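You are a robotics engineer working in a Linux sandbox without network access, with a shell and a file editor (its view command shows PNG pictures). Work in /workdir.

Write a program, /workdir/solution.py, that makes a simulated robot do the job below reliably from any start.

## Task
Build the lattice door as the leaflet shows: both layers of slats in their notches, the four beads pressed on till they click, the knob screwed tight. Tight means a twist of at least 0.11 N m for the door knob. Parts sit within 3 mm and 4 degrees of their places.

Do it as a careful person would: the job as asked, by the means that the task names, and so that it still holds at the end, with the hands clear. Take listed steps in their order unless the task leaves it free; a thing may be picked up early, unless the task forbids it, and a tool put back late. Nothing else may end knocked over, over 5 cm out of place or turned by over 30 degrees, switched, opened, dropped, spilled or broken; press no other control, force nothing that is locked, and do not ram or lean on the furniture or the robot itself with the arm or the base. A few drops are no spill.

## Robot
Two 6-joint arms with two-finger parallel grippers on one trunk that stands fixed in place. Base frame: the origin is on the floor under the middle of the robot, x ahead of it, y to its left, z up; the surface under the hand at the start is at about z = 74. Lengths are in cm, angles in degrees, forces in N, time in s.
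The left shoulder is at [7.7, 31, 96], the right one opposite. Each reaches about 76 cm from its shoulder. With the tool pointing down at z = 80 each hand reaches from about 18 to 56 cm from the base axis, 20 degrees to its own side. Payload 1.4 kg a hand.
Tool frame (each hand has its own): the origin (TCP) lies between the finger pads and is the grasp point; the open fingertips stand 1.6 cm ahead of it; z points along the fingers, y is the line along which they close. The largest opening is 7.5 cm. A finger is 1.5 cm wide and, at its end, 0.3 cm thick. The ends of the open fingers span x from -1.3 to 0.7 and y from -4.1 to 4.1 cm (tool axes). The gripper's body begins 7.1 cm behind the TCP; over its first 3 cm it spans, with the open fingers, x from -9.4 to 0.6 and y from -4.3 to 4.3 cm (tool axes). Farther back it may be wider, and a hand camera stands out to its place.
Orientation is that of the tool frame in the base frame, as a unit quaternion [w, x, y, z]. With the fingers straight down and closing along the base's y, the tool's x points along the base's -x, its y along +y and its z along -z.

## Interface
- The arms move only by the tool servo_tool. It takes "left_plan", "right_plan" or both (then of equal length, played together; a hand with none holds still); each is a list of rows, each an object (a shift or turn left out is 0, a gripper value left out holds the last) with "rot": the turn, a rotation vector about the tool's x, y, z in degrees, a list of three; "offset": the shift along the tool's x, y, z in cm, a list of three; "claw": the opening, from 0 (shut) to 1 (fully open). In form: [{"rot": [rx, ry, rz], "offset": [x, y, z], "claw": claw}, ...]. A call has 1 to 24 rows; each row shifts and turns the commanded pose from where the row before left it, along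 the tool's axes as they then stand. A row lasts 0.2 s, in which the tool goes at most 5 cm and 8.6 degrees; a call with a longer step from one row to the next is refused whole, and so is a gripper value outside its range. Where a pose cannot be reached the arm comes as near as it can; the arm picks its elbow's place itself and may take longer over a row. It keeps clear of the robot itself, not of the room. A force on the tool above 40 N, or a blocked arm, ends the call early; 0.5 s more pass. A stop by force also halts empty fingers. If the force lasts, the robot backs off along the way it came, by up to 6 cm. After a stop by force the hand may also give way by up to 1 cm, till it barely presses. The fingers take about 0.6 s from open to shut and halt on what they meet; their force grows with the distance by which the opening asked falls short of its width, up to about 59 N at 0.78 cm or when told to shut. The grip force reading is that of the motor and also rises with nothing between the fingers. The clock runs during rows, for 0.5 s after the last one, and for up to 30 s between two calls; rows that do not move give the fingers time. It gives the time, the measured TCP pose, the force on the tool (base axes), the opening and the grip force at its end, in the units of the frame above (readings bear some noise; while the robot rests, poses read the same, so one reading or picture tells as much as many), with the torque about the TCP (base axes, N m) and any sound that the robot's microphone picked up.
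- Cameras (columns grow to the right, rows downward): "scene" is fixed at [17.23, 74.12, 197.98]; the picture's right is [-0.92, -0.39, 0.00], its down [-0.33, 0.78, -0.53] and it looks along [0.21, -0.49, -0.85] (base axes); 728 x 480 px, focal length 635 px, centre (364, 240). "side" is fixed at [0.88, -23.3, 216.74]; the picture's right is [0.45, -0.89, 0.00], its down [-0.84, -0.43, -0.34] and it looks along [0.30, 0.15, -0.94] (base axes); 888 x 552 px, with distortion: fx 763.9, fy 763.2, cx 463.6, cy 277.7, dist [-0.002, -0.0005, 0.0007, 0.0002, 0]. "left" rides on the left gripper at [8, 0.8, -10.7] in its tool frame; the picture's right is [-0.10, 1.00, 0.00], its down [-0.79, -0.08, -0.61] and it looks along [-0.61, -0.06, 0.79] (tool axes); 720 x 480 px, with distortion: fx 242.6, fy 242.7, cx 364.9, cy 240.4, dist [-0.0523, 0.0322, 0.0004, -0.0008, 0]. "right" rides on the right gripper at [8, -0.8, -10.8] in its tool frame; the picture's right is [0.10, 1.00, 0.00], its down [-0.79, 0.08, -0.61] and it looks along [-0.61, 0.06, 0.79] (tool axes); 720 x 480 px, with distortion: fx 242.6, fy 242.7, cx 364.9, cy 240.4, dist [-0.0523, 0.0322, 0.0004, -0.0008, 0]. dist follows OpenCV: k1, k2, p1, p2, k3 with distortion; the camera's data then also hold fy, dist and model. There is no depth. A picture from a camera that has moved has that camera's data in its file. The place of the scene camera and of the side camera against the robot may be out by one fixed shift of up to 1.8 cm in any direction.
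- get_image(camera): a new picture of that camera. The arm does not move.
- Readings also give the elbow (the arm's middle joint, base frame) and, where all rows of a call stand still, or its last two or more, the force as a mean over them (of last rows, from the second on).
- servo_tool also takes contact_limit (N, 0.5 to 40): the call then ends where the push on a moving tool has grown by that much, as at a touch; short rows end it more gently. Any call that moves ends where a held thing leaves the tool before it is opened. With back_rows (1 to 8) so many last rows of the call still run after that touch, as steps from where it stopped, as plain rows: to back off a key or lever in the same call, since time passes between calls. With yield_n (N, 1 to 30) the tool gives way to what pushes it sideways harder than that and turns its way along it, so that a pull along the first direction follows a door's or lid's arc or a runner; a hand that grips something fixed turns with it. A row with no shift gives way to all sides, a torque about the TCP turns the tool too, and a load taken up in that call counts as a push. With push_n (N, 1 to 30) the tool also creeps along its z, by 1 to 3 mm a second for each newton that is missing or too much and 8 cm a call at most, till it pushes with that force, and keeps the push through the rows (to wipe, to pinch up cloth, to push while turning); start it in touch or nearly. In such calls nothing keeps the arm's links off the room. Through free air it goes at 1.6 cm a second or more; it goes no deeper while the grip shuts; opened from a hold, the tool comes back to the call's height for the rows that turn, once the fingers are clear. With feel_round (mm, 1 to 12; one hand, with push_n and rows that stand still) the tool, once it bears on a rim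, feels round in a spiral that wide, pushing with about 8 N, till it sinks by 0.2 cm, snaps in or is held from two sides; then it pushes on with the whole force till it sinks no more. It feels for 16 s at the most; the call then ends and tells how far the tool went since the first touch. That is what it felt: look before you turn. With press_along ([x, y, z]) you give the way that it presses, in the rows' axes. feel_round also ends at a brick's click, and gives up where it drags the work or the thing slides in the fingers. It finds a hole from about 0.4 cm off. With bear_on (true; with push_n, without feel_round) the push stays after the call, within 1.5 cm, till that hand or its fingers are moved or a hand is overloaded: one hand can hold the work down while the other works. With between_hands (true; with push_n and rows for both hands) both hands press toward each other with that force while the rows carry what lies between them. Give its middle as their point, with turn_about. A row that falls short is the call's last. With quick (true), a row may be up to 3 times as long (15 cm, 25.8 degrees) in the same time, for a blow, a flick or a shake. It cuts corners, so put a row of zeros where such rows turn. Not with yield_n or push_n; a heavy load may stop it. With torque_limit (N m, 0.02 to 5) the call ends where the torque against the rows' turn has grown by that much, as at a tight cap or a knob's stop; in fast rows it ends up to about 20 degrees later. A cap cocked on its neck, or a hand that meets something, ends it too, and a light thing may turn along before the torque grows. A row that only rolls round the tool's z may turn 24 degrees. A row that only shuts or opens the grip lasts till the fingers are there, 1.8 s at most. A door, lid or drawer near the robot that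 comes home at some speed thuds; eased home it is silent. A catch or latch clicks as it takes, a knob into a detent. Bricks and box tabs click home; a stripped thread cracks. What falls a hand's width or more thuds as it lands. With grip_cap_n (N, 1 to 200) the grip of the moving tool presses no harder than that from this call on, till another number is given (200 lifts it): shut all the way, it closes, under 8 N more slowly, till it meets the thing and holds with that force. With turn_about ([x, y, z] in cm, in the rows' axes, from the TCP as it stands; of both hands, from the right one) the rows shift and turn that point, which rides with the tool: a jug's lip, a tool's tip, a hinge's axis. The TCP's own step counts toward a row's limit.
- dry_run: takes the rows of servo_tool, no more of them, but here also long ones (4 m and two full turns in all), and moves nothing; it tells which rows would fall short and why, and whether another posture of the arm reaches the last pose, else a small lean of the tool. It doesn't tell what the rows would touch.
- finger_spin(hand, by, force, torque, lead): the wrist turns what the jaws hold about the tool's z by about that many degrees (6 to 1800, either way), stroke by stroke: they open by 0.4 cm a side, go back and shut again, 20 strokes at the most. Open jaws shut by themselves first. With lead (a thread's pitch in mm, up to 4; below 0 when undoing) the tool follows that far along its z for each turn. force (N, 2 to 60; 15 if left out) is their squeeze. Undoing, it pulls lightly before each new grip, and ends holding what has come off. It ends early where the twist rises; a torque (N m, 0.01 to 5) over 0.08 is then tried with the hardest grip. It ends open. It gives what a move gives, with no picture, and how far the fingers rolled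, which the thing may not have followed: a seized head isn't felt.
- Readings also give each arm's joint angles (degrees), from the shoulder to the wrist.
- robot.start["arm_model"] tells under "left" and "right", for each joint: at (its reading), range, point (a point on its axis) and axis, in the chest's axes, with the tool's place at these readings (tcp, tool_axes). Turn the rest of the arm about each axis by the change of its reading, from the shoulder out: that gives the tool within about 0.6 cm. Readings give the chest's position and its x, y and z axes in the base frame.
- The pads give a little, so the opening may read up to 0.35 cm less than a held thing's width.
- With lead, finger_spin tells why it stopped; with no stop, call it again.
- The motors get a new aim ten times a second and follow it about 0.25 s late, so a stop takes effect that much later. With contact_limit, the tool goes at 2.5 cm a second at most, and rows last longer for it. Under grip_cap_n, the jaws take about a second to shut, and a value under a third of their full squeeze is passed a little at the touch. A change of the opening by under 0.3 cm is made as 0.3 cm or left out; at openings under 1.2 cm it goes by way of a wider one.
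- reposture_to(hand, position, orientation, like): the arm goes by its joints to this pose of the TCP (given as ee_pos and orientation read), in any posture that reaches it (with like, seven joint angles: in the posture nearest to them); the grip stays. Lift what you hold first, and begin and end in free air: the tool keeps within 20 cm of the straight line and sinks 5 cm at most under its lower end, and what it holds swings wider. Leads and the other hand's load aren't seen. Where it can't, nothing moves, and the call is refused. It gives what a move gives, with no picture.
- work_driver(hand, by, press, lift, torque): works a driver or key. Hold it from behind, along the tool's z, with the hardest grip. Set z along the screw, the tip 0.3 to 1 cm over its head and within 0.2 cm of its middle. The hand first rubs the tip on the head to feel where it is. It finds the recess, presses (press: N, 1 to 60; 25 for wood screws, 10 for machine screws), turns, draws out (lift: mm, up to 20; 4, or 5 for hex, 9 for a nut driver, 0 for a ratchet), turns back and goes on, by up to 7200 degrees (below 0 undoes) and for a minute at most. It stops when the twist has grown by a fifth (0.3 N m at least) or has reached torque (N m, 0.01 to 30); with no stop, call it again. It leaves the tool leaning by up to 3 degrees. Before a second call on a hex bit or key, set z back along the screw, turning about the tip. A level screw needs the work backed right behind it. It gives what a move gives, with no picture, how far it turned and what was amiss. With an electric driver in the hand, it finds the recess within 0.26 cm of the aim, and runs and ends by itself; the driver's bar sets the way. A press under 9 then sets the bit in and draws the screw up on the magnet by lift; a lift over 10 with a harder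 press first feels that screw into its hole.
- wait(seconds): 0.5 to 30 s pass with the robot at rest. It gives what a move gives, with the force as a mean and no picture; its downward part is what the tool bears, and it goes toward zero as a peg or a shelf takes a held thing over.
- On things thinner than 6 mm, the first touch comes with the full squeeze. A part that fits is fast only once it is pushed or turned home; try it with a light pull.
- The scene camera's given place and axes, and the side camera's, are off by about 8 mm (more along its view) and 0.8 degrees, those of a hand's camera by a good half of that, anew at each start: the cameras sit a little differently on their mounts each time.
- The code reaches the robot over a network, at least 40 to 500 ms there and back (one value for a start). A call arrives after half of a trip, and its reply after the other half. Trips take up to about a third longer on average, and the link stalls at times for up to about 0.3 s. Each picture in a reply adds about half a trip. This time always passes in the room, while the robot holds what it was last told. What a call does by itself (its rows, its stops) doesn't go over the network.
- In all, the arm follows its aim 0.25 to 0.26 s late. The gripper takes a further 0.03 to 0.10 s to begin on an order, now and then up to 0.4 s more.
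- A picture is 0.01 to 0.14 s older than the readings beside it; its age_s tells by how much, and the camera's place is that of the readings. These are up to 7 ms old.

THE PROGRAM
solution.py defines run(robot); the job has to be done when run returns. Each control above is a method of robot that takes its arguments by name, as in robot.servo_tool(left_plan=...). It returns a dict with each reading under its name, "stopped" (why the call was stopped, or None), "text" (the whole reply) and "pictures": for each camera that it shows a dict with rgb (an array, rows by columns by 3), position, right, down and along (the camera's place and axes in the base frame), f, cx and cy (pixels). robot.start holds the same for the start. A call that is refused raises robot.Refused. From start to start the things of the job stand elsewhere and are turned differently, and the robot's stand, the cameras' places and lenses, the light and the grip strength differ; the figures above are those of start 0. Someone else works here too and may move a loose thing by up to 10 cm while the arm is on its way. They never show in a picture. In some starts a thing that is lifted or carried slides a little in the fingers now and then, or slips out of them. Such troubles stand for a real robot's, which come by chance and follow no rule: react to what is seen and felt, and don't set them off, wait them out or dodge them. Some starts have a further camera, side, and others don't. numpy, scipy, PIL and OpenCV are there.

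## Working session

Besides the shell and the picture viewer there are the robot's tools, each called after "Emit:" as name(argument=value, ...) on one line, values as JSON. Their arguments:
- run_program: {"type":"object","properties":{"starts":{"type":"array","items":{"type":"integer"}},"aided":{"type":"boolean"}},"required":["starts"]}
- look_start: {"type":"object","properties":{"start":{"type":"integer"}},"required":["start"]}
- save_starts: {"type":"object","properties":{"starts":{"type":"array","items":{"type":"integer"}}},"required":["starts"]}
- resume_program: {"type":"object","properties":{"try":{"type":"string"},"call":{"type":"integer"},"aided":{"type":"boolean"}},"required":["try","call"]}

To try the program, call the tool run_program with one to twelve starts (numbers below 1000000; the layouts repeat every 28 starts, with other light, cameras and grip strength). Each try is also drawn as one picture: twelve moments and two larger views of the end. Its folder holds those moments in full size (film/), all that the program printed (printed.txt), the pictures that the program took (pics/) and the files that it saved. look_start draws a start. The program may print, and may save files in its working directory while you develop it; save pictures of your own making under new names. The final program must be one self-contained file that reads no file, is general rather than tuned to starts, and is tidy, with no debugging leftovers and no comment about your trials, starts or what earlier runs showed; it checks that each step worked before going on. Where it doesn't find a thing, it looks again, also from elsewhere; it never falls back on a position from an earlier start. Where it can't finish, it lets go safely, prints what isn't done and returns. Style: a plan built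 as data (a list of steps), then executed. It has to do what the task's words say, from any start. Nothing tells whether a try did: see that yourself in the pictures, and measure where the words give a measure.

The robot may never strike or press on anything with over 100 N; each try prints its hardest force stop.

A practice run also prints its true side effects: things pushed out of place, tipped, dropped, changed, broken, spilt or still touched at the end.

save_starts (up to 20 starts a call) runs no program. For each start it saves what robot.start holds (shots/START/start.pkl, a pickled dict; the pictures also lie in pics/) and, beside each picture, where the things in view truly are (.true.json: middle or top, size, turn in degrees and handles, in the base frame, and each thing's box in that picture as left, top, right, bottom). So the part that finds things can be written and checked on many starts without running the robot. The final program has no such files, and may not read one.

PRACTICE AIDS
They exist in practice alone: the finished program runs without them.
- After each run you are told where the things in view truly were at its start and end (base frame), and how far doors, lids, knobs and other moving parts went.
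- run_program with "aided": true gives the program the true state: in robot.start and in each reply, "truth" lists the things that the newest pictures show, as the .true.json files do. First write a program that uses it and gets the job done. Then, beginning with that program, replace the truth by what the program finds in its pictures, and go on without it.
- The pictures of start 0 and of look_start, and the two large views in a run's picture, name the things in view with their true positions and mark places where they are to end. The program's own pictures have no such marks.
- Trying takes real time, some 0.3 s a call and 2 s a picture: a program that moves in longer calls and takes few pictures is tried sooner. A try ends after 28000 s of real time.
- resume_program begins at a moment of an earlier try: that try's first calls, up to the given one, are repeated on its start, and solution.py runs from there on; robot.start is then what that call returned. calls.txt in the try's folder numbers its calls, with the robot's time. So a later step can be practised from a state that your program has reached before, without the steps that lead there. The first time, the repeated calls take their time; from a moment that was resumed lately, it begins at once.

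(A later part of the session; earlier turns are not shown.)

Emit:
run_program(starts=[180,131,106,107,108,109,110])

```text
start 180: the program ran to its end; ended at 1479 s after 810 calls; force stops 0; side effects: none; picture: runs/038_start180/film.png
truly, at the start (base frame, cm): door frame middle [46.7, -12.9, 75.8], turned 179.0 degrees; long slat middle [48.0, 4.5, 74.4], turned 0.0 degrees; medium slat middle [47.1, 10.0, 74.4], turned -1.0 degrees; medium slat middle [49.0, 13.5, 74.4], turned 0.0 degrees; short slat middle [39.4, 19.8, 74.4], turned 5.0 degrees; short slat middle [45.1, 40.8, 74.4], turned 127.0 degrees; long slat middle [50.3, -35.0, 74.4], turned -1.0 degrees; medium slat middle [50.0, -39.6, 74.4], turned 2.0 degrees; medium slat middle [49.0, -43.5, 74.4], turned 0.0 degrees; short slat middle [32.3, -49.0, 74.4], turned 101.0 degrees; short slat middle [62.4, -47.4, 74.4], turned -1.0 degrees; long bead middle [60.0, 19.3, 74.5], turned -8.0 degrees; short bead middle [45.5, 27.6, 74.5], turned -110.0 degrees; long bead middle [52.4, -52.5, 74.5], turned 3.0 degrees; short bead middle [47.4, -71.4, 74.5], turned 170.0 degrees; door knob middle [29.1, 8.1, 75.2], turned -114.0 degrees
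truly, at the end (base frame, cm): door frame middle [39.2, -25.4, 75.8], turned 179.0 degrees; long slat middle [39.5, -25.4, 76.1], turned -46.0 degrees; medium slat middle [42.4, -22.6, 76.1], turned -46.0 degrees; medium slat middle [36.7, -28.2, 76.1], turned -46.0 degrees; short slat middle [33.9, -19.7, 75.2], turned 45.0 degrees; short slat middle [45.3, -19.8, 76.1], turned 134.0 degrees; long slat middle [39.5, -25.4, 75.2], turned 45.0 degrees; medium slat middle [42.3, -28.3, 75.2], turned 45.0 degrees; medium slat middle [36.7, -22.6, 75.2], turned 44.0 degrees; short slat middle [45.1, -31.1, 75.2], turned -135.0 degrees; short slat middle [33.8, -31.0, 76.1], turned -46.0 degrees; long bead middle [39.6, -15.4, 77.1], turned -1.0 degrees; short bead middle [29.5, -25.3, 77.1], turned 180.0 degrees; long bead middle [39.4, -35.4, 77.1], turned -1.0 degrees; short bead middle [49.5, -25.5, 77.1], turned -1.0 degrees; door knob middle [52.3, -25.5, 78.3], turned 159.0 degrees
lay one lower medium slat: the medium slat has slid in the fingers
The lattice door is built.

start 131: the program ran to its end; ended at 1552 s after 832 calls; force stops 0; side effects: none; picture: runs/038_start131/film.png
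truly, at the start (base frame, cm): door frame middle [46.3, -8.8, 75.8], turned -179.0 degrees; long slat middle [50.1, 12.5, 74.4], turned -5.0 degrees; medium slat middle [28.8, 3.7, 74.4], turned 90.0 degrees; medium slat middle [52.9, 18.4, 74.4], turned -3.0 degrees; short slat middle [30.7, 25.9, 74.4], turned 119.0 degrees; short slat middle [65.8, 23.7, 74.4], turned 0.0 degrees; long slat middle [45.9, -28.3, 74.4], turned 6.0 degrees; medium slat middle [48.7, -34.2, 74.4], turned 5.0 degrees; medium slat middle [66.7, -41.7, 74.4], turned 10.0 degrees; short slat middle [47.4, -40.9, 74.4], turned 0.0 degrees; short slat middle [65.8, -59.4, 74.4], turned 1.0 degrees; long bead middle [48.0, 28.0, 74.5], turned 0.0 degrees; short bead middle [61.4, 38.7, 74.5], turned 80.0 degrees; long bead middle [48.0, -48.0, 74.5], turned 0.0 degrees; short bead middle [50.3, -52.5, 74.5], turned -87.0 degrees; door knob middle [43.4, 23.7, 75.2], turned 173.0 degrees
truly, at the end (base frame, cm): door frame middle [38.0, -17.4, 75.8], turned 167.0 degrees; long slat middle [38.3, -17.4, 76.1], turned -58.0 degrees; medium slat middle [36.2, -14.0, 75.2], turned 32.0 degrees; medium slat middle [35.0, -19.5, 76.1], turned -58.0 degrees; short slat middle [34.1, -10.7, 75.2], turned 32.0 degrees; short slat middle [31.6, -21.7, 76.1], turned -58.0 degrees; long slat middle [38.3, -17.4, 75.2], turned 32.0 degrees; medium slat middle [40.5, -20.8, 75.2], turned 32.0 degrees; medium slat middle [41.7, -15.3, 76.1], turned -58.0 degrees; short slat middle [42.6, -24.2, 75.2], turned 32.0 degrees; short slat middle [45.1, -13.2, 76.1], turned 122.0 degrees; long bead middle [40.6, -7.7, 77.1], turned -13.0 degrees; short bead middle [28.6, -15.2, 77.1], turned -13.0 degrees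; long bead middle [36.1, -27.2, 77.1], turned -13.0 degrees; short bead middle [48.1, -19.7, 77.1], turned -13.0 degrees; door knob middle [50.8, -20.3, 78.3], turned -55.0 degrees
lay one upper medium slat: the fingers missed the medium slat
lay one upper medium slat: the door frame is not where it was
The lattice door is built.

start 106: the program ran to its end; ended at 1514 s after 805 calls; force stops 0; side effects: none; picture: runs/038_start106/film.png
truly, at the start (base frame, cm): door frame middle [41.9, 0.6, 75.8], turned -6.0 degrees; long slat middle [51.8, 24.1, 74.4], turned 1.0 degrees; medium slat middle [68.7, 32.2, 74.4], turned 178.0 degrees; medium slat middle [45.6, 28.7, 74.4], turned -1.0 degrees; short slat middle [41.2, 33.0, 74.4], turned -3.0 degrees; short slat middle [63.6, 8.3, 74.4], turned 70.0 degrees; long slat middle [43.5, -22.5, 74.4], turned -1.0 degrees; medium slat middle [30.3, -35.7, 74.4], turned -95.0 degrees; medium slat middle [44.7, -28.2, 74.4], turned 178.0 degrees; short slat middle [40.9, -37.5, 74.4], turned -17.0 degrees; short slat middle [64.5, -28.0, 74.4], turned 3.0 degrees; long bead middle [49.0, 37.7, 74.5], turned 3.0 degrees; short bead middle [68.5, 46.2, 74.5], turned -117.0 degrees; long bead middle [58.4, -52.3, 74.5], turned 24.0 degrees; short bead middle [61.5, -38.2, 74.5], turned -95.0 degrees; door knob middle [41.5, 53.8, 75.2], turned 113.0 degrees
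truly, at the end (base frame, cm): door frame middle [41.7, 0.7, 75.8], turned -6.0 degrees; long slat middle [41.4, 0.8, 76.1], turned -51.0 degrees; medium slat middle [44.6, 3.3, 76.1], turned 128.0 degrees; medium slat middle [38.9, 3.9, 75.2], turned 38.0 degrees; short slat middle [36.4, 7.0, 75.2], turned 39.0 degrees; short slat middle [47.6, 5.8, 76.1], turned -51.0 degrees; long slat middle [41.4, 0.8, 75.2], turned 39.0 degrees; medium slat middle [38.3, -1.7, 76.1], turned 129.0 degrees; medium slat middle [43.9, -2.4, 75.2], turned -141.0 degrees; short slat middle [46.4, -5.5, 75.2], turned 39.0 degrees; short slat middle [35.2, -4.2, 76.1], turned -51.0 degrees; long bead middle [42.5, 10.7, 77.1], turned -7.0 degrees; short bead middle [51.4, -0.3, 77.1], turned 174.0 degrees; long bead middle [40.3, -9.2, 77.1], turned -7.0 degrees; short bead middle [31.5, 1.9, 77.1], turned -6.0 degrees; door knob middle [28.7, 2.2, 78.3], turned 144.0 degrees
lay one upper medium slat: the upper medium slat does not lie in its notches
press on one short bead: the short bead has slid in the fingers
The lattice door is built.

start 107: the program ran to its end; ended at 1371 s after 748 calls; force stops 0; side effects: none; picture: runs/038_start107/film.png
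truly, at the start (base frame, cm): door frame middle [46.4, -11.6, 75.8], turned -92.0 degrees; long slat middle [40.8, 9.8, 74.4], turned 1.0 degrees; medium slat middle [41.0, 14.0, 74.4], turned 0.0 degrees; medium slat middle [45.8, 6.3, 74.4], turned 179.0 degrees; short slat middle [30.2, 21.7, 74.4], turned 8.0 degrees; short slat middle [53.2, 20.5, 74.4], turned -20.0 degrees; long slat middle [41.6, -29.4, 74.4], turned -1.0 degrees; medium slat middle [41.0, -34.0, 74.4], turned 0.0 degrees; medium slat middle [45.9, -38.2, 74.4], turned -179.0 degrees; short slat middle [33.0, -44.8, 74.4], turned 1.0 degrees; short slat middle [49.8, -44.5, 74.4], turned 3.0 degrees; long bead middle [41.1, 28.6, 74.5], turned -6.0 degrees; short bead middle [44.6, 40.9, 74.5], turned -103.0 degrees; long bead middle [43.3, -49.2, 74.5], turned -4.0 degrees; short bead middle [54.0, -63.9, 74.5], turned 44.0 degrees; door knob middle [29.4, 35.8, 75.2], turned 138.0 degrees
truly, at the end (base frame, cm): door frame middle [41.9, -11.1, 75.8], turned -92.0 degrees; long slat middle [41.9, -10.8, 76.1], turned 43.0 degrees; medium slat middle [44.8, -8.0, 75.2], turned -47.0 degrees; medium slat middle [44.7, -13.7, 76.1], turned -137.0 degrees; short slat middle [36.4, -4.9, 76.1], turned 43.0 degrees; short slat middle [47.8, -5.3, 75.2], turned -47.0 degrees; long slat middle [41.9, -10.7, 75.2], turned -47.0 degrees; medium slat middle [39.2, -7.9, 76.1], turned 43.0 degrees; medium slat middle [39.0, -13.4, 75.2], turned 133.0 degrees; short slat middle [47.4, -16.6, 76.1], turned 43.0 degrees; short slat middle [36.0, -16.2, 75.2], turned -47.0 degrees; long bead middle [31.9, -10.4, 77.1], turned -92.0 degrees; short bead middle [42.3, -0.8, 77.1], turned -92.0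 degrees; long bead middle [51.9, -11.1, 77.1], turned 88.0 degrees; short bead middle [41.6, -20.8, 77.1], turned 88.0 degrees; door knob middle [42.4, 2.0, 78.3], turned -104.0 degrees
lay one upper long slat: the fingers missed the long slat
lay one upper long slat: the long slat has slid in the fingers
The lattice door is built.

start 108: the program ran to its end; ended at 1475 s after 839 calls; force stops 0; side effects: none; picture: runs/038_start108/film.png
truly, at the start (base frame, cm): door frame middle [51.7, 0.9, 75.8], turned -90.0 degrees; long slat middle [50.7, 19.5, 74.4], turned 4.0 degrees; medium slat middle [50.7, 24.4, 74.4], turned -1.0 degrees; medium slat middle [54.7, 29.7, 74.4], turned 1.0 degrees; short slat middle [45.4, 41.7, 74.4], turned 85.0 degrees; short slat middle [70.0, 37.7, 74.4], turned -152.0 degrees; long slat middle [52.9, -19.1, 74.4], turned 3.0 degrees; medium slat middle [49.5, -23.5, 74.4], turned 0.0 degrees; medium slat middle [47.1, -29.0, 74.4], turned -2.0 degrees; short slat middle [44.8, -36.1, 74.4], turned 161.0 degrees; short slat middle [66.5, -33.0, 74.4], turned 59.0 degrees; long bead middle [34.0, 37.9, 74.5], turned -82.0 degrees; short bead middle [60.2, 52.6, 74.5], turned -141.0 degrees; long bead middle [55.2, -42.7, 74.5], turned 5.0 degrees; short bead middle [59.5, -54.1, 74.5], turned -96.0 degrees; door knob middle [53.3, 33.9, 75.2], turned -172.0 degrees
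truly, at the end (base frame, cm): door frame middle [43.9, 0.4, 75.8], turned -89.0 degrees; long slat middle [43.8, 0.8, 75.2], turned -44.0 degrees; medium slat middle [46.7, 3.7, 75.2], turned -44.0 degrees; medium slat middle [41.0, 3.5, 76.1], turned 46.0 degrees; short slat middle [49.5, 6.5, 75.2], turned -44.0 degrees; short slat middle [38.1, 6.3, 76.1], turned -134.0 degrees; long slat middle [43.9, 0.7, 76.1], turned 46.0 degrees; medium slat middle [46.8, -2.1, 76.1], turned 46.0 degrees; medium slat middle [41.1, -2.1, 75.2], turned -44.0 degrees; short slat middle [38.4, -5.0, 75.2], turned 136.0 degrees; short slat middle [49.6, -4.8, 76.1], turned 46.0 degrees; long bead middle [33.9, 0.5, 77.1], turned 91.0 degrees; short bead middle [44.1, -9.3, 77.1], turned -89.0 degrees; long bead middle [53.9, 0.9, 77.1], turned 91.0 degrees; short bead middle [43.7, 10.7, 77.1], turned -89.0 degrees; door knob middle [43.6, 13.5, 78.3], turned -101.0 degrees
The lattice door is built.

start 109: the program ran to its end; ended at 1675 s after 923 calls; force stops 0; side effects: none; picture: runs/038_start109/film.png
truly, at the start (base frame, cm): door frame middle [56.5, 6.1, 75.8], turned -94.0 degrees; long slat middle [55.3, 24.8, 74.4], turned -2.0 degrees; medium slat middle [52.1, 29.1, 74.4], turned -2.0 degrees; medium slat middle [52.2, 34.1, 74.4], turned -1.0 degrees; short slat middle [48.9, 39.7, 74.4], turned 5.0 degrees; short slat middle [67.6, 41.9, 74.4], turned -90.0 degrees; long slat middle [50.8, -13.5, 74.4], turned 5.0 degrees; medium slat middle [52.2, -18.6, 74.4], turned 0.0 degrees; medium slat middle [50.0, -23.0, 74.4], turned 2.0 degrees; short slat middle [37.3, 5.7, 74.4], turned -101.0 degrees; short slat middle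 [69.0, -17.4, 74.4], turned -84.0 degrees; long bead middle [49.8, 45.8, 74.5], turned -171.0 degrees; short bead middle [56.3, 61.3, 74.5], turned 75.0 degrees; long bead middle [46.7, -39.8, 74.5], turned 95.0 degrees; short bead middle [61.2, -39.6, 74.5], turned -134.0 degrees; door knob middle [34.0, 33.3, 75.2], turned 136.0 degrees
truly, at the end (base frame, cm): door frame middle [45.1, 6.4, 75.8], turned -93.0 degrees; long slat middle [45.1, 6.8, 75.2], turned -48.0 degrees; medium slat middle [48.1, 9.4, 75.2], turned -49.0 degrees; medium slat middle [42.1, 4.1, 75.2], turned -49.0 degrees; short slat middle [51.1, 12.1, 75.2], turned -48.0 degrees; short slat middle [39.8, 12.6, 76.1], turned 41.0 degrees; long slat middle [45.1, 6.7, 76.1], turned 42.0 degrees; medium slat middle [47.8, 3.8, 76.1], turned 42.0 degrees; medium slat middle [42.4, 9.7, 76.1], turned 41.0 degrees; short slat middle [39.1, 1.4, 75.2], turned -48.0 degrees; short slat middle [50.4, 0.7, 76.1], turned -138.0 degrees; long bead middle [55.1, 6.1, 77.1], turned 87.0 degrees; short bead middle [45.7, 16.7, 77.1], turned 86.0 degrees; long bead middle [35.1, 7.3, 77.1], turned -93.0 degrees; short bead middle [44.5, -3.3, 77.1], turned -94.0 degrees; door knob middle [45.9, 19.5, 78.3], turned 37.0 degrees
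lay one lower long slat: the long slat has slid in the fingers
lay one lower short slat: the fingers missed the short slat
press on one long bead: the long bead has slid in the fingers
The lattice door is built.

start 110: the program ran to its end; ended at 1525 s after 899 calls; force stops 0; side effects: none; picture: runs/038_start110/film.png
truly, at the start (base frame, cm): door frame middle [56.5, -5.2, 75.8], turned -15.0 degrees; long slat middle [53.0, 14.5, 74.4], turned 0.0 degrees; medium slat middle [51.4, 18.5, 74.4], turned -2.0 degrees; medium slat middle [52.9, 24.0, 74.4], turned 3.0 degrees; short slat middle [49.2, 41.4, 74.4], turned -8.0 degrees; short slat middle [70.0, 25.1, 74.4], turned -129.0 degrees; long slat middle [53.0, -24.5, 74.4], turned 0.0 degrees; medium slat middle [50.7, -28.4, 74.4], turned 177.0 degrees; medium slat middle [72.4, -34.4, 74.4], turned 158.0 degrees; short slat middle [41.4, -55.0, 74.4], turned 113.0 degrees; short slat middle [70.5, -52.2, 74.4], turned 105.0 degrees; long bead middle [56.6, 34.5, 74.5], turned 4.0 degrees; short bead middle [64.6, 48.0, 74.5], turned 101.0 degrees; long bead middle [48.9, -41.3, 74.5], turned 4.0 degrees; short bead middle [55.5, -57.2, 74.5], turned 180.0 degrees; door knob middle [35.9, 49.4, 75.2], turned -171.0 degrees
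truly, at the end (base frame, cm): door frame middle [45.1, -1.8, 75.8], turned -17.0 degrees; long slat middle [44.7, -1.6, 76.1], turned -62.0 degrees; medium slat middle [42.9, 1.9, 75.2], turned 28.0 degrees; medium slat middle [41.2, -3.5, 76.1], turned -62.0 degrees; short slat middle [41.0, 5.4, 75.2], turned 28.0 degrees; short slat middle [51.8, 2.1, 76.1], turned 118.0 degrees; long slat middle [44.8, -1.7, 75.2], turned 28.0 degrees; medium slat middle [46.6, -5.3, 75.2], turned -152.0 degrees; medium slat middle [48.3, 0.2, 76.1], turned 118.0 degrees; short slat middle [48.5, -8.7, 75.2], turned -152.0 degrees; short slat middle [37.7, -5.4, 76.1], turned -62.0 degrees; long bead middle [47.7, 7.9, 77.1], turned -17.0 degrees; short bead middle [35.2, 1.3, 77.1], turned -17.0 degrees; long bead middle [41.8, -11.2, 77.1], turned -17.0 degrees; short bead middle [54.3, -4.6, 77.1], turned -17.0 degrees; door knob middle [32.5, 2.1, 78.3], turned -42.0 degrees
lay one lower medium slat: the fingers missed the medium slat
lay one upper short slat: the short slat has slid in the fingers
The lattice door is built.
```

```bash
cd /workdir; ls runs/038_start180; cat tools/lg.sh; for s in 180 131 106 107 108 109 110; do echo == $s; grep -E '^stroke|^tight|^recentre' runs/038_start$s/log.txt | tail -12 | cut -c1-170; done
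```

```text
calls.txt
cp_0.pkl
cp_1.pkl
cp_10.pkl
cp_11.pkl
cp_12.pkl
cp_13.pkl
cp_14.pkl
cp_15.pkl
cp_16.pkl
cp_17.pkl
cp_2.pkl
cp_3.pkl
cp_4.pkl
cp_5.pkl
cp_6.pkl
cp_7.pkl
cp_8.pkl
cp_9.pkl
film
film.png
log.txt
pics
printed.txt
solution.py
views.pkl
#!/bin/sh
# lg.sh RUN FROMPATTERN N [all]
L=runs/$1/log.txt; n=$(grep -n -E "$2" $L | head -1 | cut -d: -f1)
if [ -n "$4" ]; then X='^found|^  |^$|^costs'; else X='^found| lag |^  |^$|^costs|^knobs|^settle'; fi
tail -n +$n $L | grep -v -E "$X" | sed -e 's/Traceback.*//' -e 's/  */ /g' -e 's/\[ /[/g' -e 's/^load fit \(\[[^]]*\]\).*\] \(SLID\)* *=>/load \1 \2=>/' | awk '/^view/{printf "%s ",$2;next}{print}' | cut -c1-190 | head -$3
== 180
stroke 14 [0.05 0.07 0.08] [-0.07 -0.12  0.08 -0.09 -0.42 44.3 ] [ 0.05 -0.04  0.16]
stroke 15 [0.01 0.05 0.05] [-0.05 -0.09  0.08 -0.22 -0.08 44.53] [ 0.05 -0.04  0.19]
stroke 16 [0.04 0.07 0.07] [-0.01 -0.09  0.09 -0.31 -0.15 44.41] [ 0.04 -0.02  0.18]
stroke 17 [0.1  0.02 0.03] [-0.08 -0.04  0.04 -0.07 -0.26 44.3 ] [ 0.04 -0.01  0.16]
stroke 18 [0.08 0.11 0.06] [ 0.01 -0.05  0.16 -0.28  0.17 44.64] [0.04 0.04 0.16]
stroke 19 [0.02 0.06 0.03] [-0.09 -0.13 -0.15  0.25 -0.29 44.42] [ 0.06 -0.01  0.13]
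stroke 20 [0.06 0.03 0.08] [-0.03 -0.17 -0.07 -0.24 -0.25 44.64] [ 0.11 -0.01  0.16]
stroke 21 [0.05 0.05 0.02] [-0.12 -0.11  0.08 -0.13 -0.01 44.31] [ 0.09 -0.04  0.14]
stroke 22 [0.01 0.03 0.01] [-0.12 -0.1   0.08 -0.15 -0.17 44.42] [ 0.07 -0.04  0.14]
stroke 23 [0.04 0.03 0.04] [-0.06 -0.05  0.06  0.08 -0.44 44.17] [ 0.02 -0.05  0.11]
stroke 24 [0.07 0.11 0.39] [-0.14 -0.28  0.05  0.14 -0.1  42.31] [ 0.07 -0.05  0.1 ]
tight [0.07 0.11 0.39 0.45] [ -0.34   0.09   0.12  -0.47  -0.47 -17.96]
== 131
stroke 13 [0.03 0.01 0.06] [-0.05 -0.06  0.25  0.02 -0.4  44.72] [-0.05  0.07 -0.25]
stroke 14 [0.04 0.04 0.03] [-0.12 -0.12  0.26  0.13 -0.44 44.97] [-0.08  0.08 -0.23]
stroke 15 [0.05 0.06 0.04] [ 0.01  0.01  0.15  0.08  0.07 44.72] [-0.02  0.06 -0.23]
stroke 16 [0.05 0.05 0.  ] [-0.06 -0.07  0.09  0.28 -0.38 44.72] [-0.02  0.05 -0.26]
stroke 17 [0.09 0.08 0.03] [-0.07 -0.07  0.28  0.08 -0.55 44.89] [-0.04  0.05 -0.21]
stroke 18 [0.03 0.03 0.08] [-0.01 -0.03  0.29  0.18  0.03 44.72] [-0.05  0.05 -0.17]
stroke 19 [0.01 0.01 0.  ] [-0.01 -0.02  0.24  0.12  0.18 44.88] [-0.03  0.05 -0.19]
stroke 20 [0.08 0.04 0.03] [-0.05 -0.06  0.18  0.4  -0.05 44.88] [-0.02  0.05 -0.22]
stroke 21 [ 0.02  0.05 -0.01] [-0.1  -0.11  0.13  0.32 -0.27 44.72] [-0.07  0.07 -0.21]
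stroke 22 [ 0.02  0.05 -0.04] [-0.15 -0.11  0.1   0.17 -0.34 44.72] [-0.06  0.07 -0.24]
stroke 23 [ 0.07 -0.02  0.01] [-0.07 -0.06  0.09 -0.02 -0.51 44.89] [-0.05  0.1  -0.22]
tight [0.01 0.08 0.34 0.54] [-0.26 -0.27  0.18 -0.13 -1.47 41.89]
== 106
stroke 14 [0.04 0.05 0.09] [ 0.11  0.1  -0.04 -0.04  0.54 44.45] [ 0.09 -0.05  0.02]
stroke 15 [0.05 0.07 0.01] [ 0.02  0.02  0.19 -0.26 -0.   44.61] [ 0.05 -0.02  0.06]
stroke 16 [0.08 0.07 0.07] [ 0.07  0.12  0.1  -0.39  0.6  44.35] [0.13 0.01 0.12]
stroke 17 [0.02 0.03 0.01] [-0.01  0.04  0.12 -0.41  0.49 44.44] [0.2  0.01 0.14]
stroke 18 [0.01 0.05 0.06] [ 0.04  0.06 -0.02  0.01  0.18 44.61] [0.17 0.03 0.1 ]
stroke 19 [-0.02  0.05  0.03] [-0.    0.03  0.03 -0.08  0.32 44.45] [0.13 0.02 0.06]
stroke 20 [0.03 0.05 0.03] [ 0.04  0.05  0.03 -0.31  0.36 44.45] [ 0.12 -0.01  0.06]
stroke 21 [0.1  0.04 0.06] [ 0.06  0.06  0.06 -0.18  0.45 44.61] [0.14 0.01 0.03]
stroke 22 [0.04 0.02 0.03] [-0.03  0.02  0.14 -0.31  0.35 44.19] [ 0.16 -0.    0.06]
stroke 23 [0.07 0.03 0.04] [ 0.02  0.06  0.1  -0.16  0.56 44.45] [0.13 0.01 0.01]
stroke 24 [0.04 0.15 0.37] [-0.   -0.01  0.32  0.29  0.24 42.29] [0.12 0.03 0.11]
tight [0.04 0.15 0.37 0.35] [ -0.09   0.19   0.03  -0.34   0.29 -17.55]
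== 107
stroke 13 [ 0.06  0.08 -0.01] [-0.01 -0.09  0.2   0.41 -0.64 44.73] [ 0.02  0.08 -0.06]
stroke 14 [0.1  0.02 0.  ] [ 0.01 -0.02  0.13  0.54 -0.3  44.83] [ 0.06  0.05 -0.04]
stroke 15 [0.06 0.04 0.03] [ 0.01 -0.06  0.13  0.23 -0.5  44.73] [ 0.07  0.09 -0.1 ]
stroke 16 [0.03 0.04 0.01] [-0.02 -0.07  0.18  0.54 -0.3  44.99] [ 0.04  0.06 -0.07]
stroke 17 [0.03 0.04 0.  ] [-0.11 -0.18 -0.01  0.34 -0.73 44.73] [ 0.02  0.09 -0.14]
stroke 18 [0.05 0.01 0.01] [-0.07 -0.11  0.14  0.58 -0.62 44.47] [ 0.04  0.12 -0.19]
stroke 19 [ 0.07 -0.01 -0.01] [ 0.02 -0.03  0.31  0.39 -0.48 44.89] [ 0.05  0.1  -0.07]
stroke 20 [0.01 0.05 0.08] [-0.07 -0.08  0.11  0.37 -0.32 44.73] [ 0.07  0.04 -0.02]
stroke 21 [0.05 0.   0.07] [ 0.01  0.03  0.12  0.55 -0.46 44.73] [ 0.03  0.08 -0.09]
stroke 22 [-0.01  0.03  0.  ] [ 0.01 -0.07  0.15  0.23 -0.5  44.89] [ 0.04  0.07 -0.07]
stroke 23 [0.05 0.08 0.05] [ 0.04 -0.01  0.25  0.32 -0.57 44.73] [ 0.02  0.09 -0.06]
tight [0.05 0.02 0.23 0.42] [ 0.24  0.15  0.18  0.14 -0.42 42.22]
== 108
stroke 14 [0.06 0.05 0.03] [-0.05 -0.23  0.14  0.56 -0.45 44.65] [-0.04  0.08 -0.19]
stroke 15 [0.03 0.02 0.04] [-0.05 -0.23 -0.02  0.54 -0.86 44.66] [-0.05  0.14 -0.27]
stroke 16 [0.02 0.03 0.03] [ 0.01 -0.16  0.23  0.28 -0.24 44.65] [-0.07  0.12 -0.27]
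stroke 17 [0.   0.06 0.06] [-0.04 -0.19  0.16  0.33 -0.56 44.75] [-0.02  0.13 -0.24]
stroke 18 [0.11 0.02 0.03] [-0.01 -0.19  0.18  0.45 -0.79 44.76] [-0.03  0.13 -0.23]
stroke 19 [0.06 0.03 0.07] [-0.01 -0.16  0.21  0.46 -0.38 44.5 ] [-0.03  0.11 -0.24]
stroke 20 [0.03 0.06 0.03] [ 0.03 -0.15  0.23  0.3  -0.4  44.65] [-0.05  0.13 -0.27]
stroke 21 [ 0.06  0.12 -0.02] [-0.03 -0.2   0.28  0.28 -0.82 44.65] [-0.06  0.16 -0.24]
stroke 22 [0.01 0.05 0.11] [-0.04 -0.16  0.2   0.3  -0.4  44.65] [-0.08  0.13 -0.18]
stroke 23 [0.02 0.03 0.  ] [-0.01 -0.16  0.11  0.18 -0.18 44.55] [-0.02  0.09 -0.2 ]
stroke 24 [0.01 0.2  0.39] [-0.1  -0.23  0.2   0.3  -1.03 42.55] [-0.    0.13 -0.17]
tight [0.01 0.2  0.39 0.36] [ -0.28  -0.04   0.1    0.15  -0.88 -17.4 ]
== 109
stroke 14 [0.09 0.01 0.07] [ 0.16  0.28  0.16 -0.45  0.89 44.56] [0.13 0.11 0.11]
stroke 15 [0.04 0.04 0.02] [ 0.03  0.16  0.09 -0.    0.52 44.55] [0.12 0.06 0.08]
stroke 16 [0.   0.04 0.01] [ 0.08  0.2   0.09 -0.17  0.72 44.55] [0.08 0.06 0.08]
stroke 17 [0.1  0.05 0.07] [ 0.14  0.28  0.1  -0.34  0.92 44.55] [0.12 0.06 0.05]
stroke 18 [0.05 0.09 0.05] [ 0.1   0.24  0.26 -0.34  0.91 44.21] [0.15 0.03 0.13]
stroke 19 [0.07 0.07 0.02] [ 0.11  0.18  0.12 -0.32  0.8  44.44] [0.16 0.02 0.11]
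stroke 20 [0.07 0.07 0.04] [ 0.12  0.21  0.13 -0.43  0.78 44.56] [0.13 0.05 0.13]
stroke 21 [0.04 0.02 0.05] [ 0.05  0.13  0.07 -0.26  0.58 44.56] [0.1  0.01 0.12]
stroke 22 [0.05 0.05 0.06] [ 0.03  0.33  0.06 -0.19  0.84 44.44] [0.11 0.04 0.1 ]
stroke 23 [0.06 0.06 0.06] [ 0.07  0.25  0.12 -0.43  0.77 44.33] [0.11 0.04 0.1 ]
stroke 24 [0.02 0.22 0.37] [-0.01  0.05  0.03 -0.37  0.29 42.13] [0.12 0.07 0.09]
tight [0.02 0.22 0.37 0.38] [ -0.31   0.12   0.12   0.     0.04 -17.73]
== 110
stroke 13 [0.04 0.04 0.05] [ 0.06  0.16  0.12 -0.14  0.46 44.47] [0.12 0.03 0.08]
stroke 14 [0.06 0.04 0.05] [ 0.12  0.25  0.14 -0.21  0.61 44.63] [0.13 0.06 0.09]
stroke 15 [0.05 0.01 0.07] [ 0.02  0.14  0.16 -0.03  0.43 44.47] [0.11 0.07 0.09]
stroke 16 [0.02 0.03 0.08] [-0.02  0.12  0.12 -0.18  0.35 44.06] [0.13 0.04 0.08]
stroke 17 [-0.01  0.07  0.06] [ 0.06  0.13  0.12 -0.11  0.57 44.38] [0.12 0.03 0.1 ]
stroke 18 [0.03 0.05 0.09] [ 0.02  0.17  0.08 -0.1   0.57 44.31] [0.11 0.03 0.07]
stroke 19 [0.01 0.02 0.05] [ 0.06  0.22  0.02 -0.02  0.43 44.38] [0.12 0.04 0.05]
stroke 20 [ 0.05 -0.01  0.04] [ 0.08  0.23  0.18 -0.21  0.61 44.63] [0.15 0.03 0.08]
stroke 21 [0.05 0.04 0.02] [ 0.    0.1   0.15 -0.18  0.35 44.31] [0.08 0.04 0.09]
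stroke 22 [0.06 0.07 0.03] [ 0.04  0.11  0.04 -0.26  0.86 44.47] [0.1  0.01 0.07]
stroke 23 [ 0.02 -0.01  0.06] [ 0.03  0.1   0.12 -0.11  0.57 44.38] [ 0.09 -0.    0.03]
tight [0.06 0.04 0.17 0.46] [-0.15 -0.15  0.05  0.49 -0.25 41.92]
```

```bash
cd /workdir; cat src/p7_steps.py src/p8_plan.py
```

```text
# ---------------------------------------------------------------- the steps

class Seat:
    """A place as one arm meets it with a part in its fingers. A bar's near end is its +x end."""

    def __init__(self, bench, place):
        self.bench, self.place, self.grasp = bench, place, bench.fetch(place)
        self.arm, self.correction = self.grasp.arm, np.eye(4)
        self.door = bench.door.pose
        test_drop(self)

    @property
    def pose(self):
        return self.door @ self.place.pose @ self.grasp.turn

    def ends(self, where):
        return apply(where, vec(np.array([1, -1]) * anchor(self.place.kind), 0, 0))

    def misses(self):
        """How far the near and the far end are from their places, as the readings give it."""
        return self.ends(inv(self.pose) @ self.arm.tool @ self.arm.held.pose) - self.ends(np.eye(4))

    def goal(self, **how):
        return self.pose @ tilted(self.place, **how) @ inv(self.arm.held.pose)

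    def pushing(self, near=(0, 0, 0), far=0.0, **how):
        """The goal at which the near end pushes with this force, and the far end down with that."""
        forces = [self.pose[:3, :3] @ near, (0, 0, -far)]
        return self.arm.bearing(self.goal(**how) @ self.correction, self.ends(self.pose @ tilted(self.place, **how)), forces)

    def hover(self, up, **how):
        """Brings the part to this height over the seat, and measures there both the part and the door."""
        self.bench.travel(self.arm, self.goal(up=CARRY - self.place.pose[2, 3], **how))
        self.arm.move([self.goal(up=up, **how)], speed=2)
        view = View(self.arm)
        if self.place.kind != KNOB:
            self.bench.see_load(view)
        self.door = self.bench.see_door(view)

    def settle(self, up, **how):
        """Comes down to this height in steps that make up for the joints' lag."""
        self.correction = np.eye(4)
        for above in (0.6, 0.35, 0.15, 0):
            goal = self.goal(up=up + above, **how)
            self.arm.move([goal @ self.correction], speed=0.5)
            if above:
                self.correction = self.correction @ nudge(0.7 * twist(inv(self.arm.tool) @ goal))
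        trace("settled", (self.misses() - self.ends(tilted(self.place, up=up, **how)) + self.ends(np.eye(4))).ravel())

    def drop_far_end(self, near, rim, sunk):
        """Bears the far end down on its rim and sways it till it drops in. Returns whether the bar is down."""
        for widest in (2, 3.5):
            swings = np.interp(range(21), [0, 5, 15, 20], [0, widest, -widest, 0])
            self.arm.move([self.pushing(near, 2, rise=rim)], speed=0.5)
            trace("far on rim", self.misses().ravel())
            self.arm.move([self.pushing(near, 2, rise=rim, swing=swing) for swing in swings] + [self.pushing((0, 0, -2), 1.5)], speed=0.5)
            trace("far swayed", widest, self.misses().ravel())
            if self.misses()[:, 2].max() < sunk or self.bench.clicked:
                return True
        return False

    def let_go(self):
        self.arm.move([self.pushing((0, 0, -0.5), 0.5)], speed=0.5, rest=0)
        self.bench.unfinished = self
        self.bench.release(self.arm)
        self.bench.rise(self.arm)

    def visible_top(self, eye):
        points, directions = bar_top(self.place.kind, eye)
        in_door = self.place.pose @ self.grasp.turn
        seen = self.bench.door.open_to(apply(in_door, eye), apply(in_door, points))
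        return points[seen], directions[seen]

    def is_filled(self):
        """Looks from both sides whether both ends of a bar's top lie where they should."""
        kind, points, matched, aside = self.place.kind, [], [], []
        self.door = self.bench.door.pose
        for side in (1, -1):
            outlook = self.bench.chooser.outlook(self.arm, apply(self.pose, spine(kind)), side * self.pose[:3, 1])
            view = self.bench.look_from(self.arm, outlook)
            self.door = self.bench.see_door(view)
            fit = view.fit(self.visible_top, self.pose, (0.08, 0.06, 0.03, 0.3, 0.1, 0.2), (3, 2), view.gripper_mask())
            points.extend(fit.points[:, 0])
            matched.extend(fit.matched)
            aside.extend(abs(self.ends(inv(self.pose) @ fit.pose)[:, 1]))
        ends = [np.compress(np.multiply(points, end) > kind.size[0] / 6, matched) for end in (1, -1)]
        trace("CHECK", [(len(end), round(float(end.mean()), 2)) for end in ends if len(end)], np.array(aside))
        return max(aside) < 0.28 and all(end.sum() > 0.62 * max(len(end), 15) for end in ends)

    def take_back(self):
        """Takes a part that does not lie as it should off the door."""
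        kind, goal = self.place.kind, self.pose @ self.grasp.tool
        self.bench.travel(self.arm, raised(goal, CARRY - 1), opening=kind.size[1] + 1.6)
        self.bench.lower(self.arm, goal)
        self.bench.unfinished, self.bench.fallen = None, Part(kind, self.pose)
        self.bench.grip(self.arm, kind, self.pose)
        self.bench.fallen = None
        self.bench.rise(self.arm)

    def finish(self):
        truth(self.bench, self.arm, self.place)
        self.bench.unfinished, self.bench.slides = None, 0
        for arm in self.bench.arms:
            arm.caution = 0.0
        self.bench.door.add(self.place)


def insert_slat(seat):
    """Slides a slat's near end along its notch's outer wall into the notch, then drops the far end into the other."""
    place, arm = seat.place, seat.arm
    depth = FRAME_TOP - place.pose[2, 3]
    back, outward = (3.3, 0) if place.kind == LONG_SLAT else (0.9, seat.grasp.turn[1, 1])
    ready, low = dict(back=back, aside=-0.45 * outward, rise=1.6), dict(up=depth - 0.75, rise=1.6)
    for _ in range(3):
        seat.hover(depth + 1.0, **ready)
        seat.settle(depth + 0.25, **ready)
        arm.move([seat.pushing(up=low["up"], **ready), seat.pushing((0, 1.6 * outward, 0), back=0.7 * back, **low)]
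                 + [seat.pushing((2, outward + sway, 0), **low) for sway in (0.5, -0.5, -outward)], speed=0.5)
        along, _, up = seat.misses()[0]
        trace("near end", seat.misses().ravel())
        if along > -0.4 and up < depth - 0.35 and seat.drop_far_end((1.5, 0, -2), depth, 0.25):
            return seat.let_go()
        arm.move([seat.pushing(up=depth + 1.0, rise=1.0)], speed=0.7)
    raise Trouble(f"the {place.name} does not drop into its notches")


def lay_slat(bench, place):
    if not bench.unfinished:
        insert_slat(Seat(bench, place))
    seat = bench.unfinished
    if not seat.is_filled():
        truth(bench, seat.arm, place)
        seat.take_back()
        raise Trouble(f"the {place.name} does not lie in its notches")
    seat.finish()


# Where a hole is tried, round the spot at which its pin or stud was seen.
SEARCH = np.vstack([np.zeros(3), circle(0.2, 4), circle(0.4, 8)])[:, :2]


def thread_bead(seat):
    """Rubs a bead's near hole onto its pin, then drops the far hole onto the other."""
    arm, pin = seat.arm, PIN_TOP - FRAME_TOP
    squeezed = seat.place.kind == SHORT_BEAD
    seat.bench.sounds.clear()
    seat.hover(2, rise=0.9)
    for x, y in SEARCH:
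        seat.settle(pin + 0.3, back=x + 0.3 * squeezed, aside=y, rise=0.9)
        on_pin = dict(aside=y, up=pin - 0.2, rise=0.9)
        rubs = [(0.5, 0), (0.5, 1.3), (0.5, -1.3), (-0.5, 1), (-0.5, -1), (0, 0)]
        arm.move([seat.pushing((0, 0, -1.8), back=x + 0.3 * squeezed, **on_pin)]
                 + [seat.pushing((ahead + 0.7 * squeezed, aside, -1.8), back=x, **on_pin) for ahead, aside in rubs], speed=0.4)
        trace("near pin", x, y, seat.misses().ravel())
        if seat.drop_far_end((0.7 * squeezed, 0, -2), pin - 0.3, 0.5):
            return seat.let_go()
        arm.move([seat.pushing(up=2)], speed=0.5)
    raise Trouble(f"the {seat.place.name} does not find its pins")


def press_home(bench, place, along):
    """Presses on a bead with the shut fingertips, harder and harder till it clicks."""
    bead = bench.door.pose @ place.pose
    tip = apply(bead, (along, 0, place.kind.size[2]))
    touch = cheapest(bench.chooser.touching(arm, tip, np.zeros(3), 40) for arm in bench.arms)
    if not touch:
        return
    view = bench.look_from(touch.arm, raised(touch.tool, 4.5), opening=0)
    arm, tool = touch.arm, bench.see_door(view, apply(bead, corners(place.kind.size))) @ place.pose @ inv(bead) @ touch.tool
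    arm.move([raised(tool, 1)], speed=2, rest=0)
    for force in (3, 12, 16, 20, 24, 28, 32):
        stopped = arm.follow([arm.bearing(tool, apply(tool, [(0, 0, TIP)]), (0, 0, -force))], speed=0.6, rest=2)
        trace("press", force, twist(inv(tool) @ arm.tool), arm.reply[arm.name + "_ft_force"], bench.sounds)
        if stopped or bench.clicked:
            break
    arm.move([raised(tool, 1)], speed=1.5)
    bench.rise(arm)


def press_bead(bench, place):
    if not bench.unfinished:
        thread_bead(Seat(bench, place))
    seat = bench.unfinished
    for along in (0, 5, -5):
        if not bench.clicked:
            press_home(bench, place, along)
    if bench.clicked:
        return seat.finish()
    seat.door = bench.door.pose
    seat.take_back()
    raise Trouble(f"the {place.name} does not click")


STROKE, TIGHT_TWIST, TURNING_GRIP = [-45, -15, 15, 45], 0.24, 48


def set_knob(seat):
    """Feels for the frame's top, then tries spot after spot till the knob sinks onto its stud.
    Returns the pose that the pads should have there."""
    arm = seat.arm
    seat.hover(2)
    beside = seat.door @ pose((STUD[0], 3, FRAME_TOP)) @ seat.grasp.turn @ inv(arm.held.pose)
    arm.move([raised(beside, 1.8), raised(beside, -0.9)], speed=0.5, rest=2)
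    sunk = seat.misses()[:, 2].mean() + 0.72
    trace("frame top", sunk - .72)
    arm.move([raised(beside, 2), seat.goal(up=2)], speed=1)
    for x, y in SEARCH:
        seat.settle(1.15, back=x, aside=y)
        stirring = [(dx, dy, -0.3) for dx, dy, _ in circle(1, 6)] + [(0, 0, -1)]
        for rubs in ([(0, 0, -0.3)], stirring, stirring):
            arm.move([seat.pushing(back=x + dx, aside=y + dy, up=up) for dx, dy, up in rubs], speed=0.4)
            trace("feel", x, y, seat.misses().mean(0))
            if seat.misses()[:, 2].mean() < sunk:
                over = seat.pushing()
                over[:3, 3] = apply(arm.tool, (arm.held.pose[0, 3], 0, 0))
                return over
        arm.move([seat.pushing(up=2)], speed=0.4)
    raise Trouble("the knob does not find its stud")


def turn_knob(arm, over):
    """Turns the knob stroke by stroke with the pads at this pose, which keeps the fingertips above the bead beside it.
    Returns whether the knob got tight."""
    def arc(start, end, press=0.0):
        angles = np.linspace(start, end, round(abs(end - start) / 7.5) + 1)[1:]
        return pose(shift - (0, 0, press)) @ over @ flat(0, 0, 0, angles) @ inv(PADS)

    shift = vec(*(arm.goal @ PADS - over)[:2, 3], 0.2)
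    twists, stops = [0.0], [0] + STROKE[-2:]
    for stroke in range(45):
        arm.follow([], opening=0, grip_cap_n=TURNING_GRIP)
        if abs(arm.width + 0.15 - KNOB.size[1]) > 0.3:
            return False
        for start, end in zip(stops, stops[1:]):
            arm.move(arc(start, end, 0.9 * (stroke < 2 and end < STROKE[-1])))
            twists.append(arm.reply[arm.name + "_ft_torque"][2])
            if twists[-1] > 1.7 * TIGHT_TWIST or min(twists[-2:]) > TIGHT_TWIST:
                trace("tight", np.array(twists[-4:]), twist(inv(over) @ arm.tool @ PADS))
                return True
        trace("stroke", stroke, np.array(twists[-3:]), twist(inv(over) @ arm.tool @ PADS), shift)
        arm.grip(KNOB.size[1] + 0.9)
        shift[2] += max(over[2, 3] - 0.3 - arm.tool[2, 3], 0)
        arm.move(arc(STROKE[-1], STROKE[0]))
        for _ in range(4):
            miss, stops = (raised(over, -0.1) - arm.tool @ PADS)[:3, 3], STROKE
            if norm(miss[:2]) > 1.5:
                return False
            shift += 0.5 * miss
            if norm(miss) < 0.35:
                break
            trace("recentre", miss)
            arm.move(arc(0, STROKE[0])[-1:])
    return False


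def screw_knob(bench, place):
    """Sets the knob on its stud, or takes hold of it there again, and turns it till it is tight."""
    seat = bench.unfinished
    if seat and not any(part.kind in KNOBS for part in bench.table.parts):
        seat.door = bench.door.pose
        view = bench.look_from(seat.arm, raised(seat.pose @ seat.grasp.tool, CARRY - FRAME_TOP), opening=KNOB.size[1] + 1.6)
        seat.door = bench.see_door(view)
        over = raised(seat.pose @ seat.grasp.tool @ PADS, 0.5)
        bench.lower(seat.arm, over @ inv(PADS))
    else:
        seat = Seat(bench, place)
        over = set_knob(seat)
        bench.unfinished, seat.arm.held = seat, None
    truth(bench, seat.arm, place)
    tight = turn_knob(seat.arm, over)
    seat.arm.follow([], opening=KNOB.size[1] + 2, grip_cap_n=200)
    bench.rise(seat.arm)
    if not tight:
        raise Trouble("the knob does not get tight")
    seat.finish()


def shove_door(bench, shift):
    """Clears the door's way, then moves it with shut fingers: from its window while that is empty."""
    door = bench.door
    way = np.vstack([door.solid, door.solid + shift * (1 + 2 / norm(shift))])
    for part in list(bench.table.parts):
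        if (footprint(way, 1) & footprint(part.solid)).any():
            trace("IN THE WAY", part.kind.name, part.pose[:2, 3])
            grasp = bench.chooser.transfer(part, None, way)
            if not grasp:
                return bench.rake(part)
            if not bench.take(grasp):
                return None
            bench.put_down(grasp.arm, grasp.spot)
    face = -FRAME_SIZE / 2 if door.filled else WINDOW / 2
    tip = door.pose[:3, 3] + (face - 2.8) * unit(shift) + (0, 0, 0.6)
    touch = cheapest(bench.chooser.touching(arm, tip, shift * (1 + 2 / norm(shift)), 36) for arm in bench.arms)
    if not touch:
        raise Trouble("no hand can move the door frame")
    trace("SHOVE", shift, touch.arm.name, touch.cost, touch.tool[:3, 0], touch.tool[:3, 2])
    bench.see_door(bench.look_from(touch.arm, raised(touch.tool, CARRY), opening=0))
    bench.drag(touch.arm, touch.tool, touch.shift, 6 * unit(shift) - (0, 0, 2) if door.filled else 3 * unit(shift))
    return bench.survey()


def station_door(bench):
    """Draws the frame toward the robot or pushes it off, so that the hands reach all its places."""
    for _ in range(6):
        door, table = bench.door, bench.table
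        x, outward = door.pose[0, 3], door.axis_toward((1, 0, 0))
        edge = MAP_X[table.top[:, cells(door.pose[:3, 3])[1]].argmax()]
        excess = x - max(edge + 12.5, 41)
        lack = min(39.5 - x, table.to_tall[footprint(door.solid)].min() - 3)
        if excess < 3 and lack < 2:
            return
        shove_door(bench, outward * (lack if lack >= 2 else -excess))


def bring_stud_near(bench):
    """Shifts the door, first sideways and then toward the robot, till a hand can turn the knob on its stud."""
    for _ in range(6):
        chooser, door, table = bench.chooser, bench.door, bench.table

        def strain_at(shift):
            return min(chooser.placing(arm, KNOB_PLACE, pose(shift) @ door.pose).min() for arm in bench.arms)

        if np.isfinite(strain_at(np.zeros(3))):
            return
        options = []
        for aside, nearer in zip(*grid(np.arange(-32, 33, 2), np.arange(0, 13, 2))):
            shifts = aside * door.axis_toward((0, 1, 0)), nearer * door.axis_toward((-1, 0, 0))
            moved = door.solid + sum(shifts)
            if table.to_edge[cells(moved.mean(0))] > 7.5 and table.to_tall[cells(moved)].min() > 3:
                options.append((strain_at(sum(shifts)) + abs(aside) / 6 + nearer, shifts[0 if aside else 1]))
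        cost, shift = min(options, key=lambda option: option[0], default=(np.inf, None))
        trace("STUD", cost, shift)
        if np.isinf(cost):
            break
        shove_door(bench, shift)
    raise Trouble("no hand can reach the stud")




# ---------------------------------------------------------------- the plan

Step = namedtuple("Step", "name action")
PLAN = ([Step("find the frame and the parts", Bench.get_bearings), Step("bring the frame within reach", station_door)]
        + [Step(f"lay one {place.name}", partial(lay_slat, place=place)) for place in LOWER_SLATS + UPPER_SLATS]
        + [Step(f"press on one {place.name}", partial(press_bead, place=place)) for place in LONG_BEADS + SHORT_BEADS]
        + [Step("bring the stud within reach", bring_stud_near),
           Step("screw the knob tight", partial(screw_knob, place=KNOB_PLACE))])
ATTEMPTS = 10


def carry_out(step, bench, troubles):
    """Does a step, looking afresh after each trouble. Returns whether it worked."""
    for attempt in range(ATTEMPTS):
        try:
            if attempt:
                bench.regain()
            step.action(bench)
            return True
        except troubles as trouble:
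            print(f"{step.name}: {trouble}")
            trace("TROUBLE", step.name, traceback.format_exc()[-600:])
    return False


def run(robot):
    bench, troubles = Bench(Counted(robot)), (Trouble, robot.Refused, LookupError, ValueError, cv2.error)
    first = resume(bench)
    for index, step in enumerate(PLAN):
        if index < first: continue
        if not carry_out(step, bench, troubles):
            print("Not done:", "; ".join(step.name for step in PLAN[index:]))
            break
        checkpoint(bench, index)
    else:
        print("The lattice door is built.")
    carry_out(Step("clear the hands", Bench.withdraw), bench, troubles)
```

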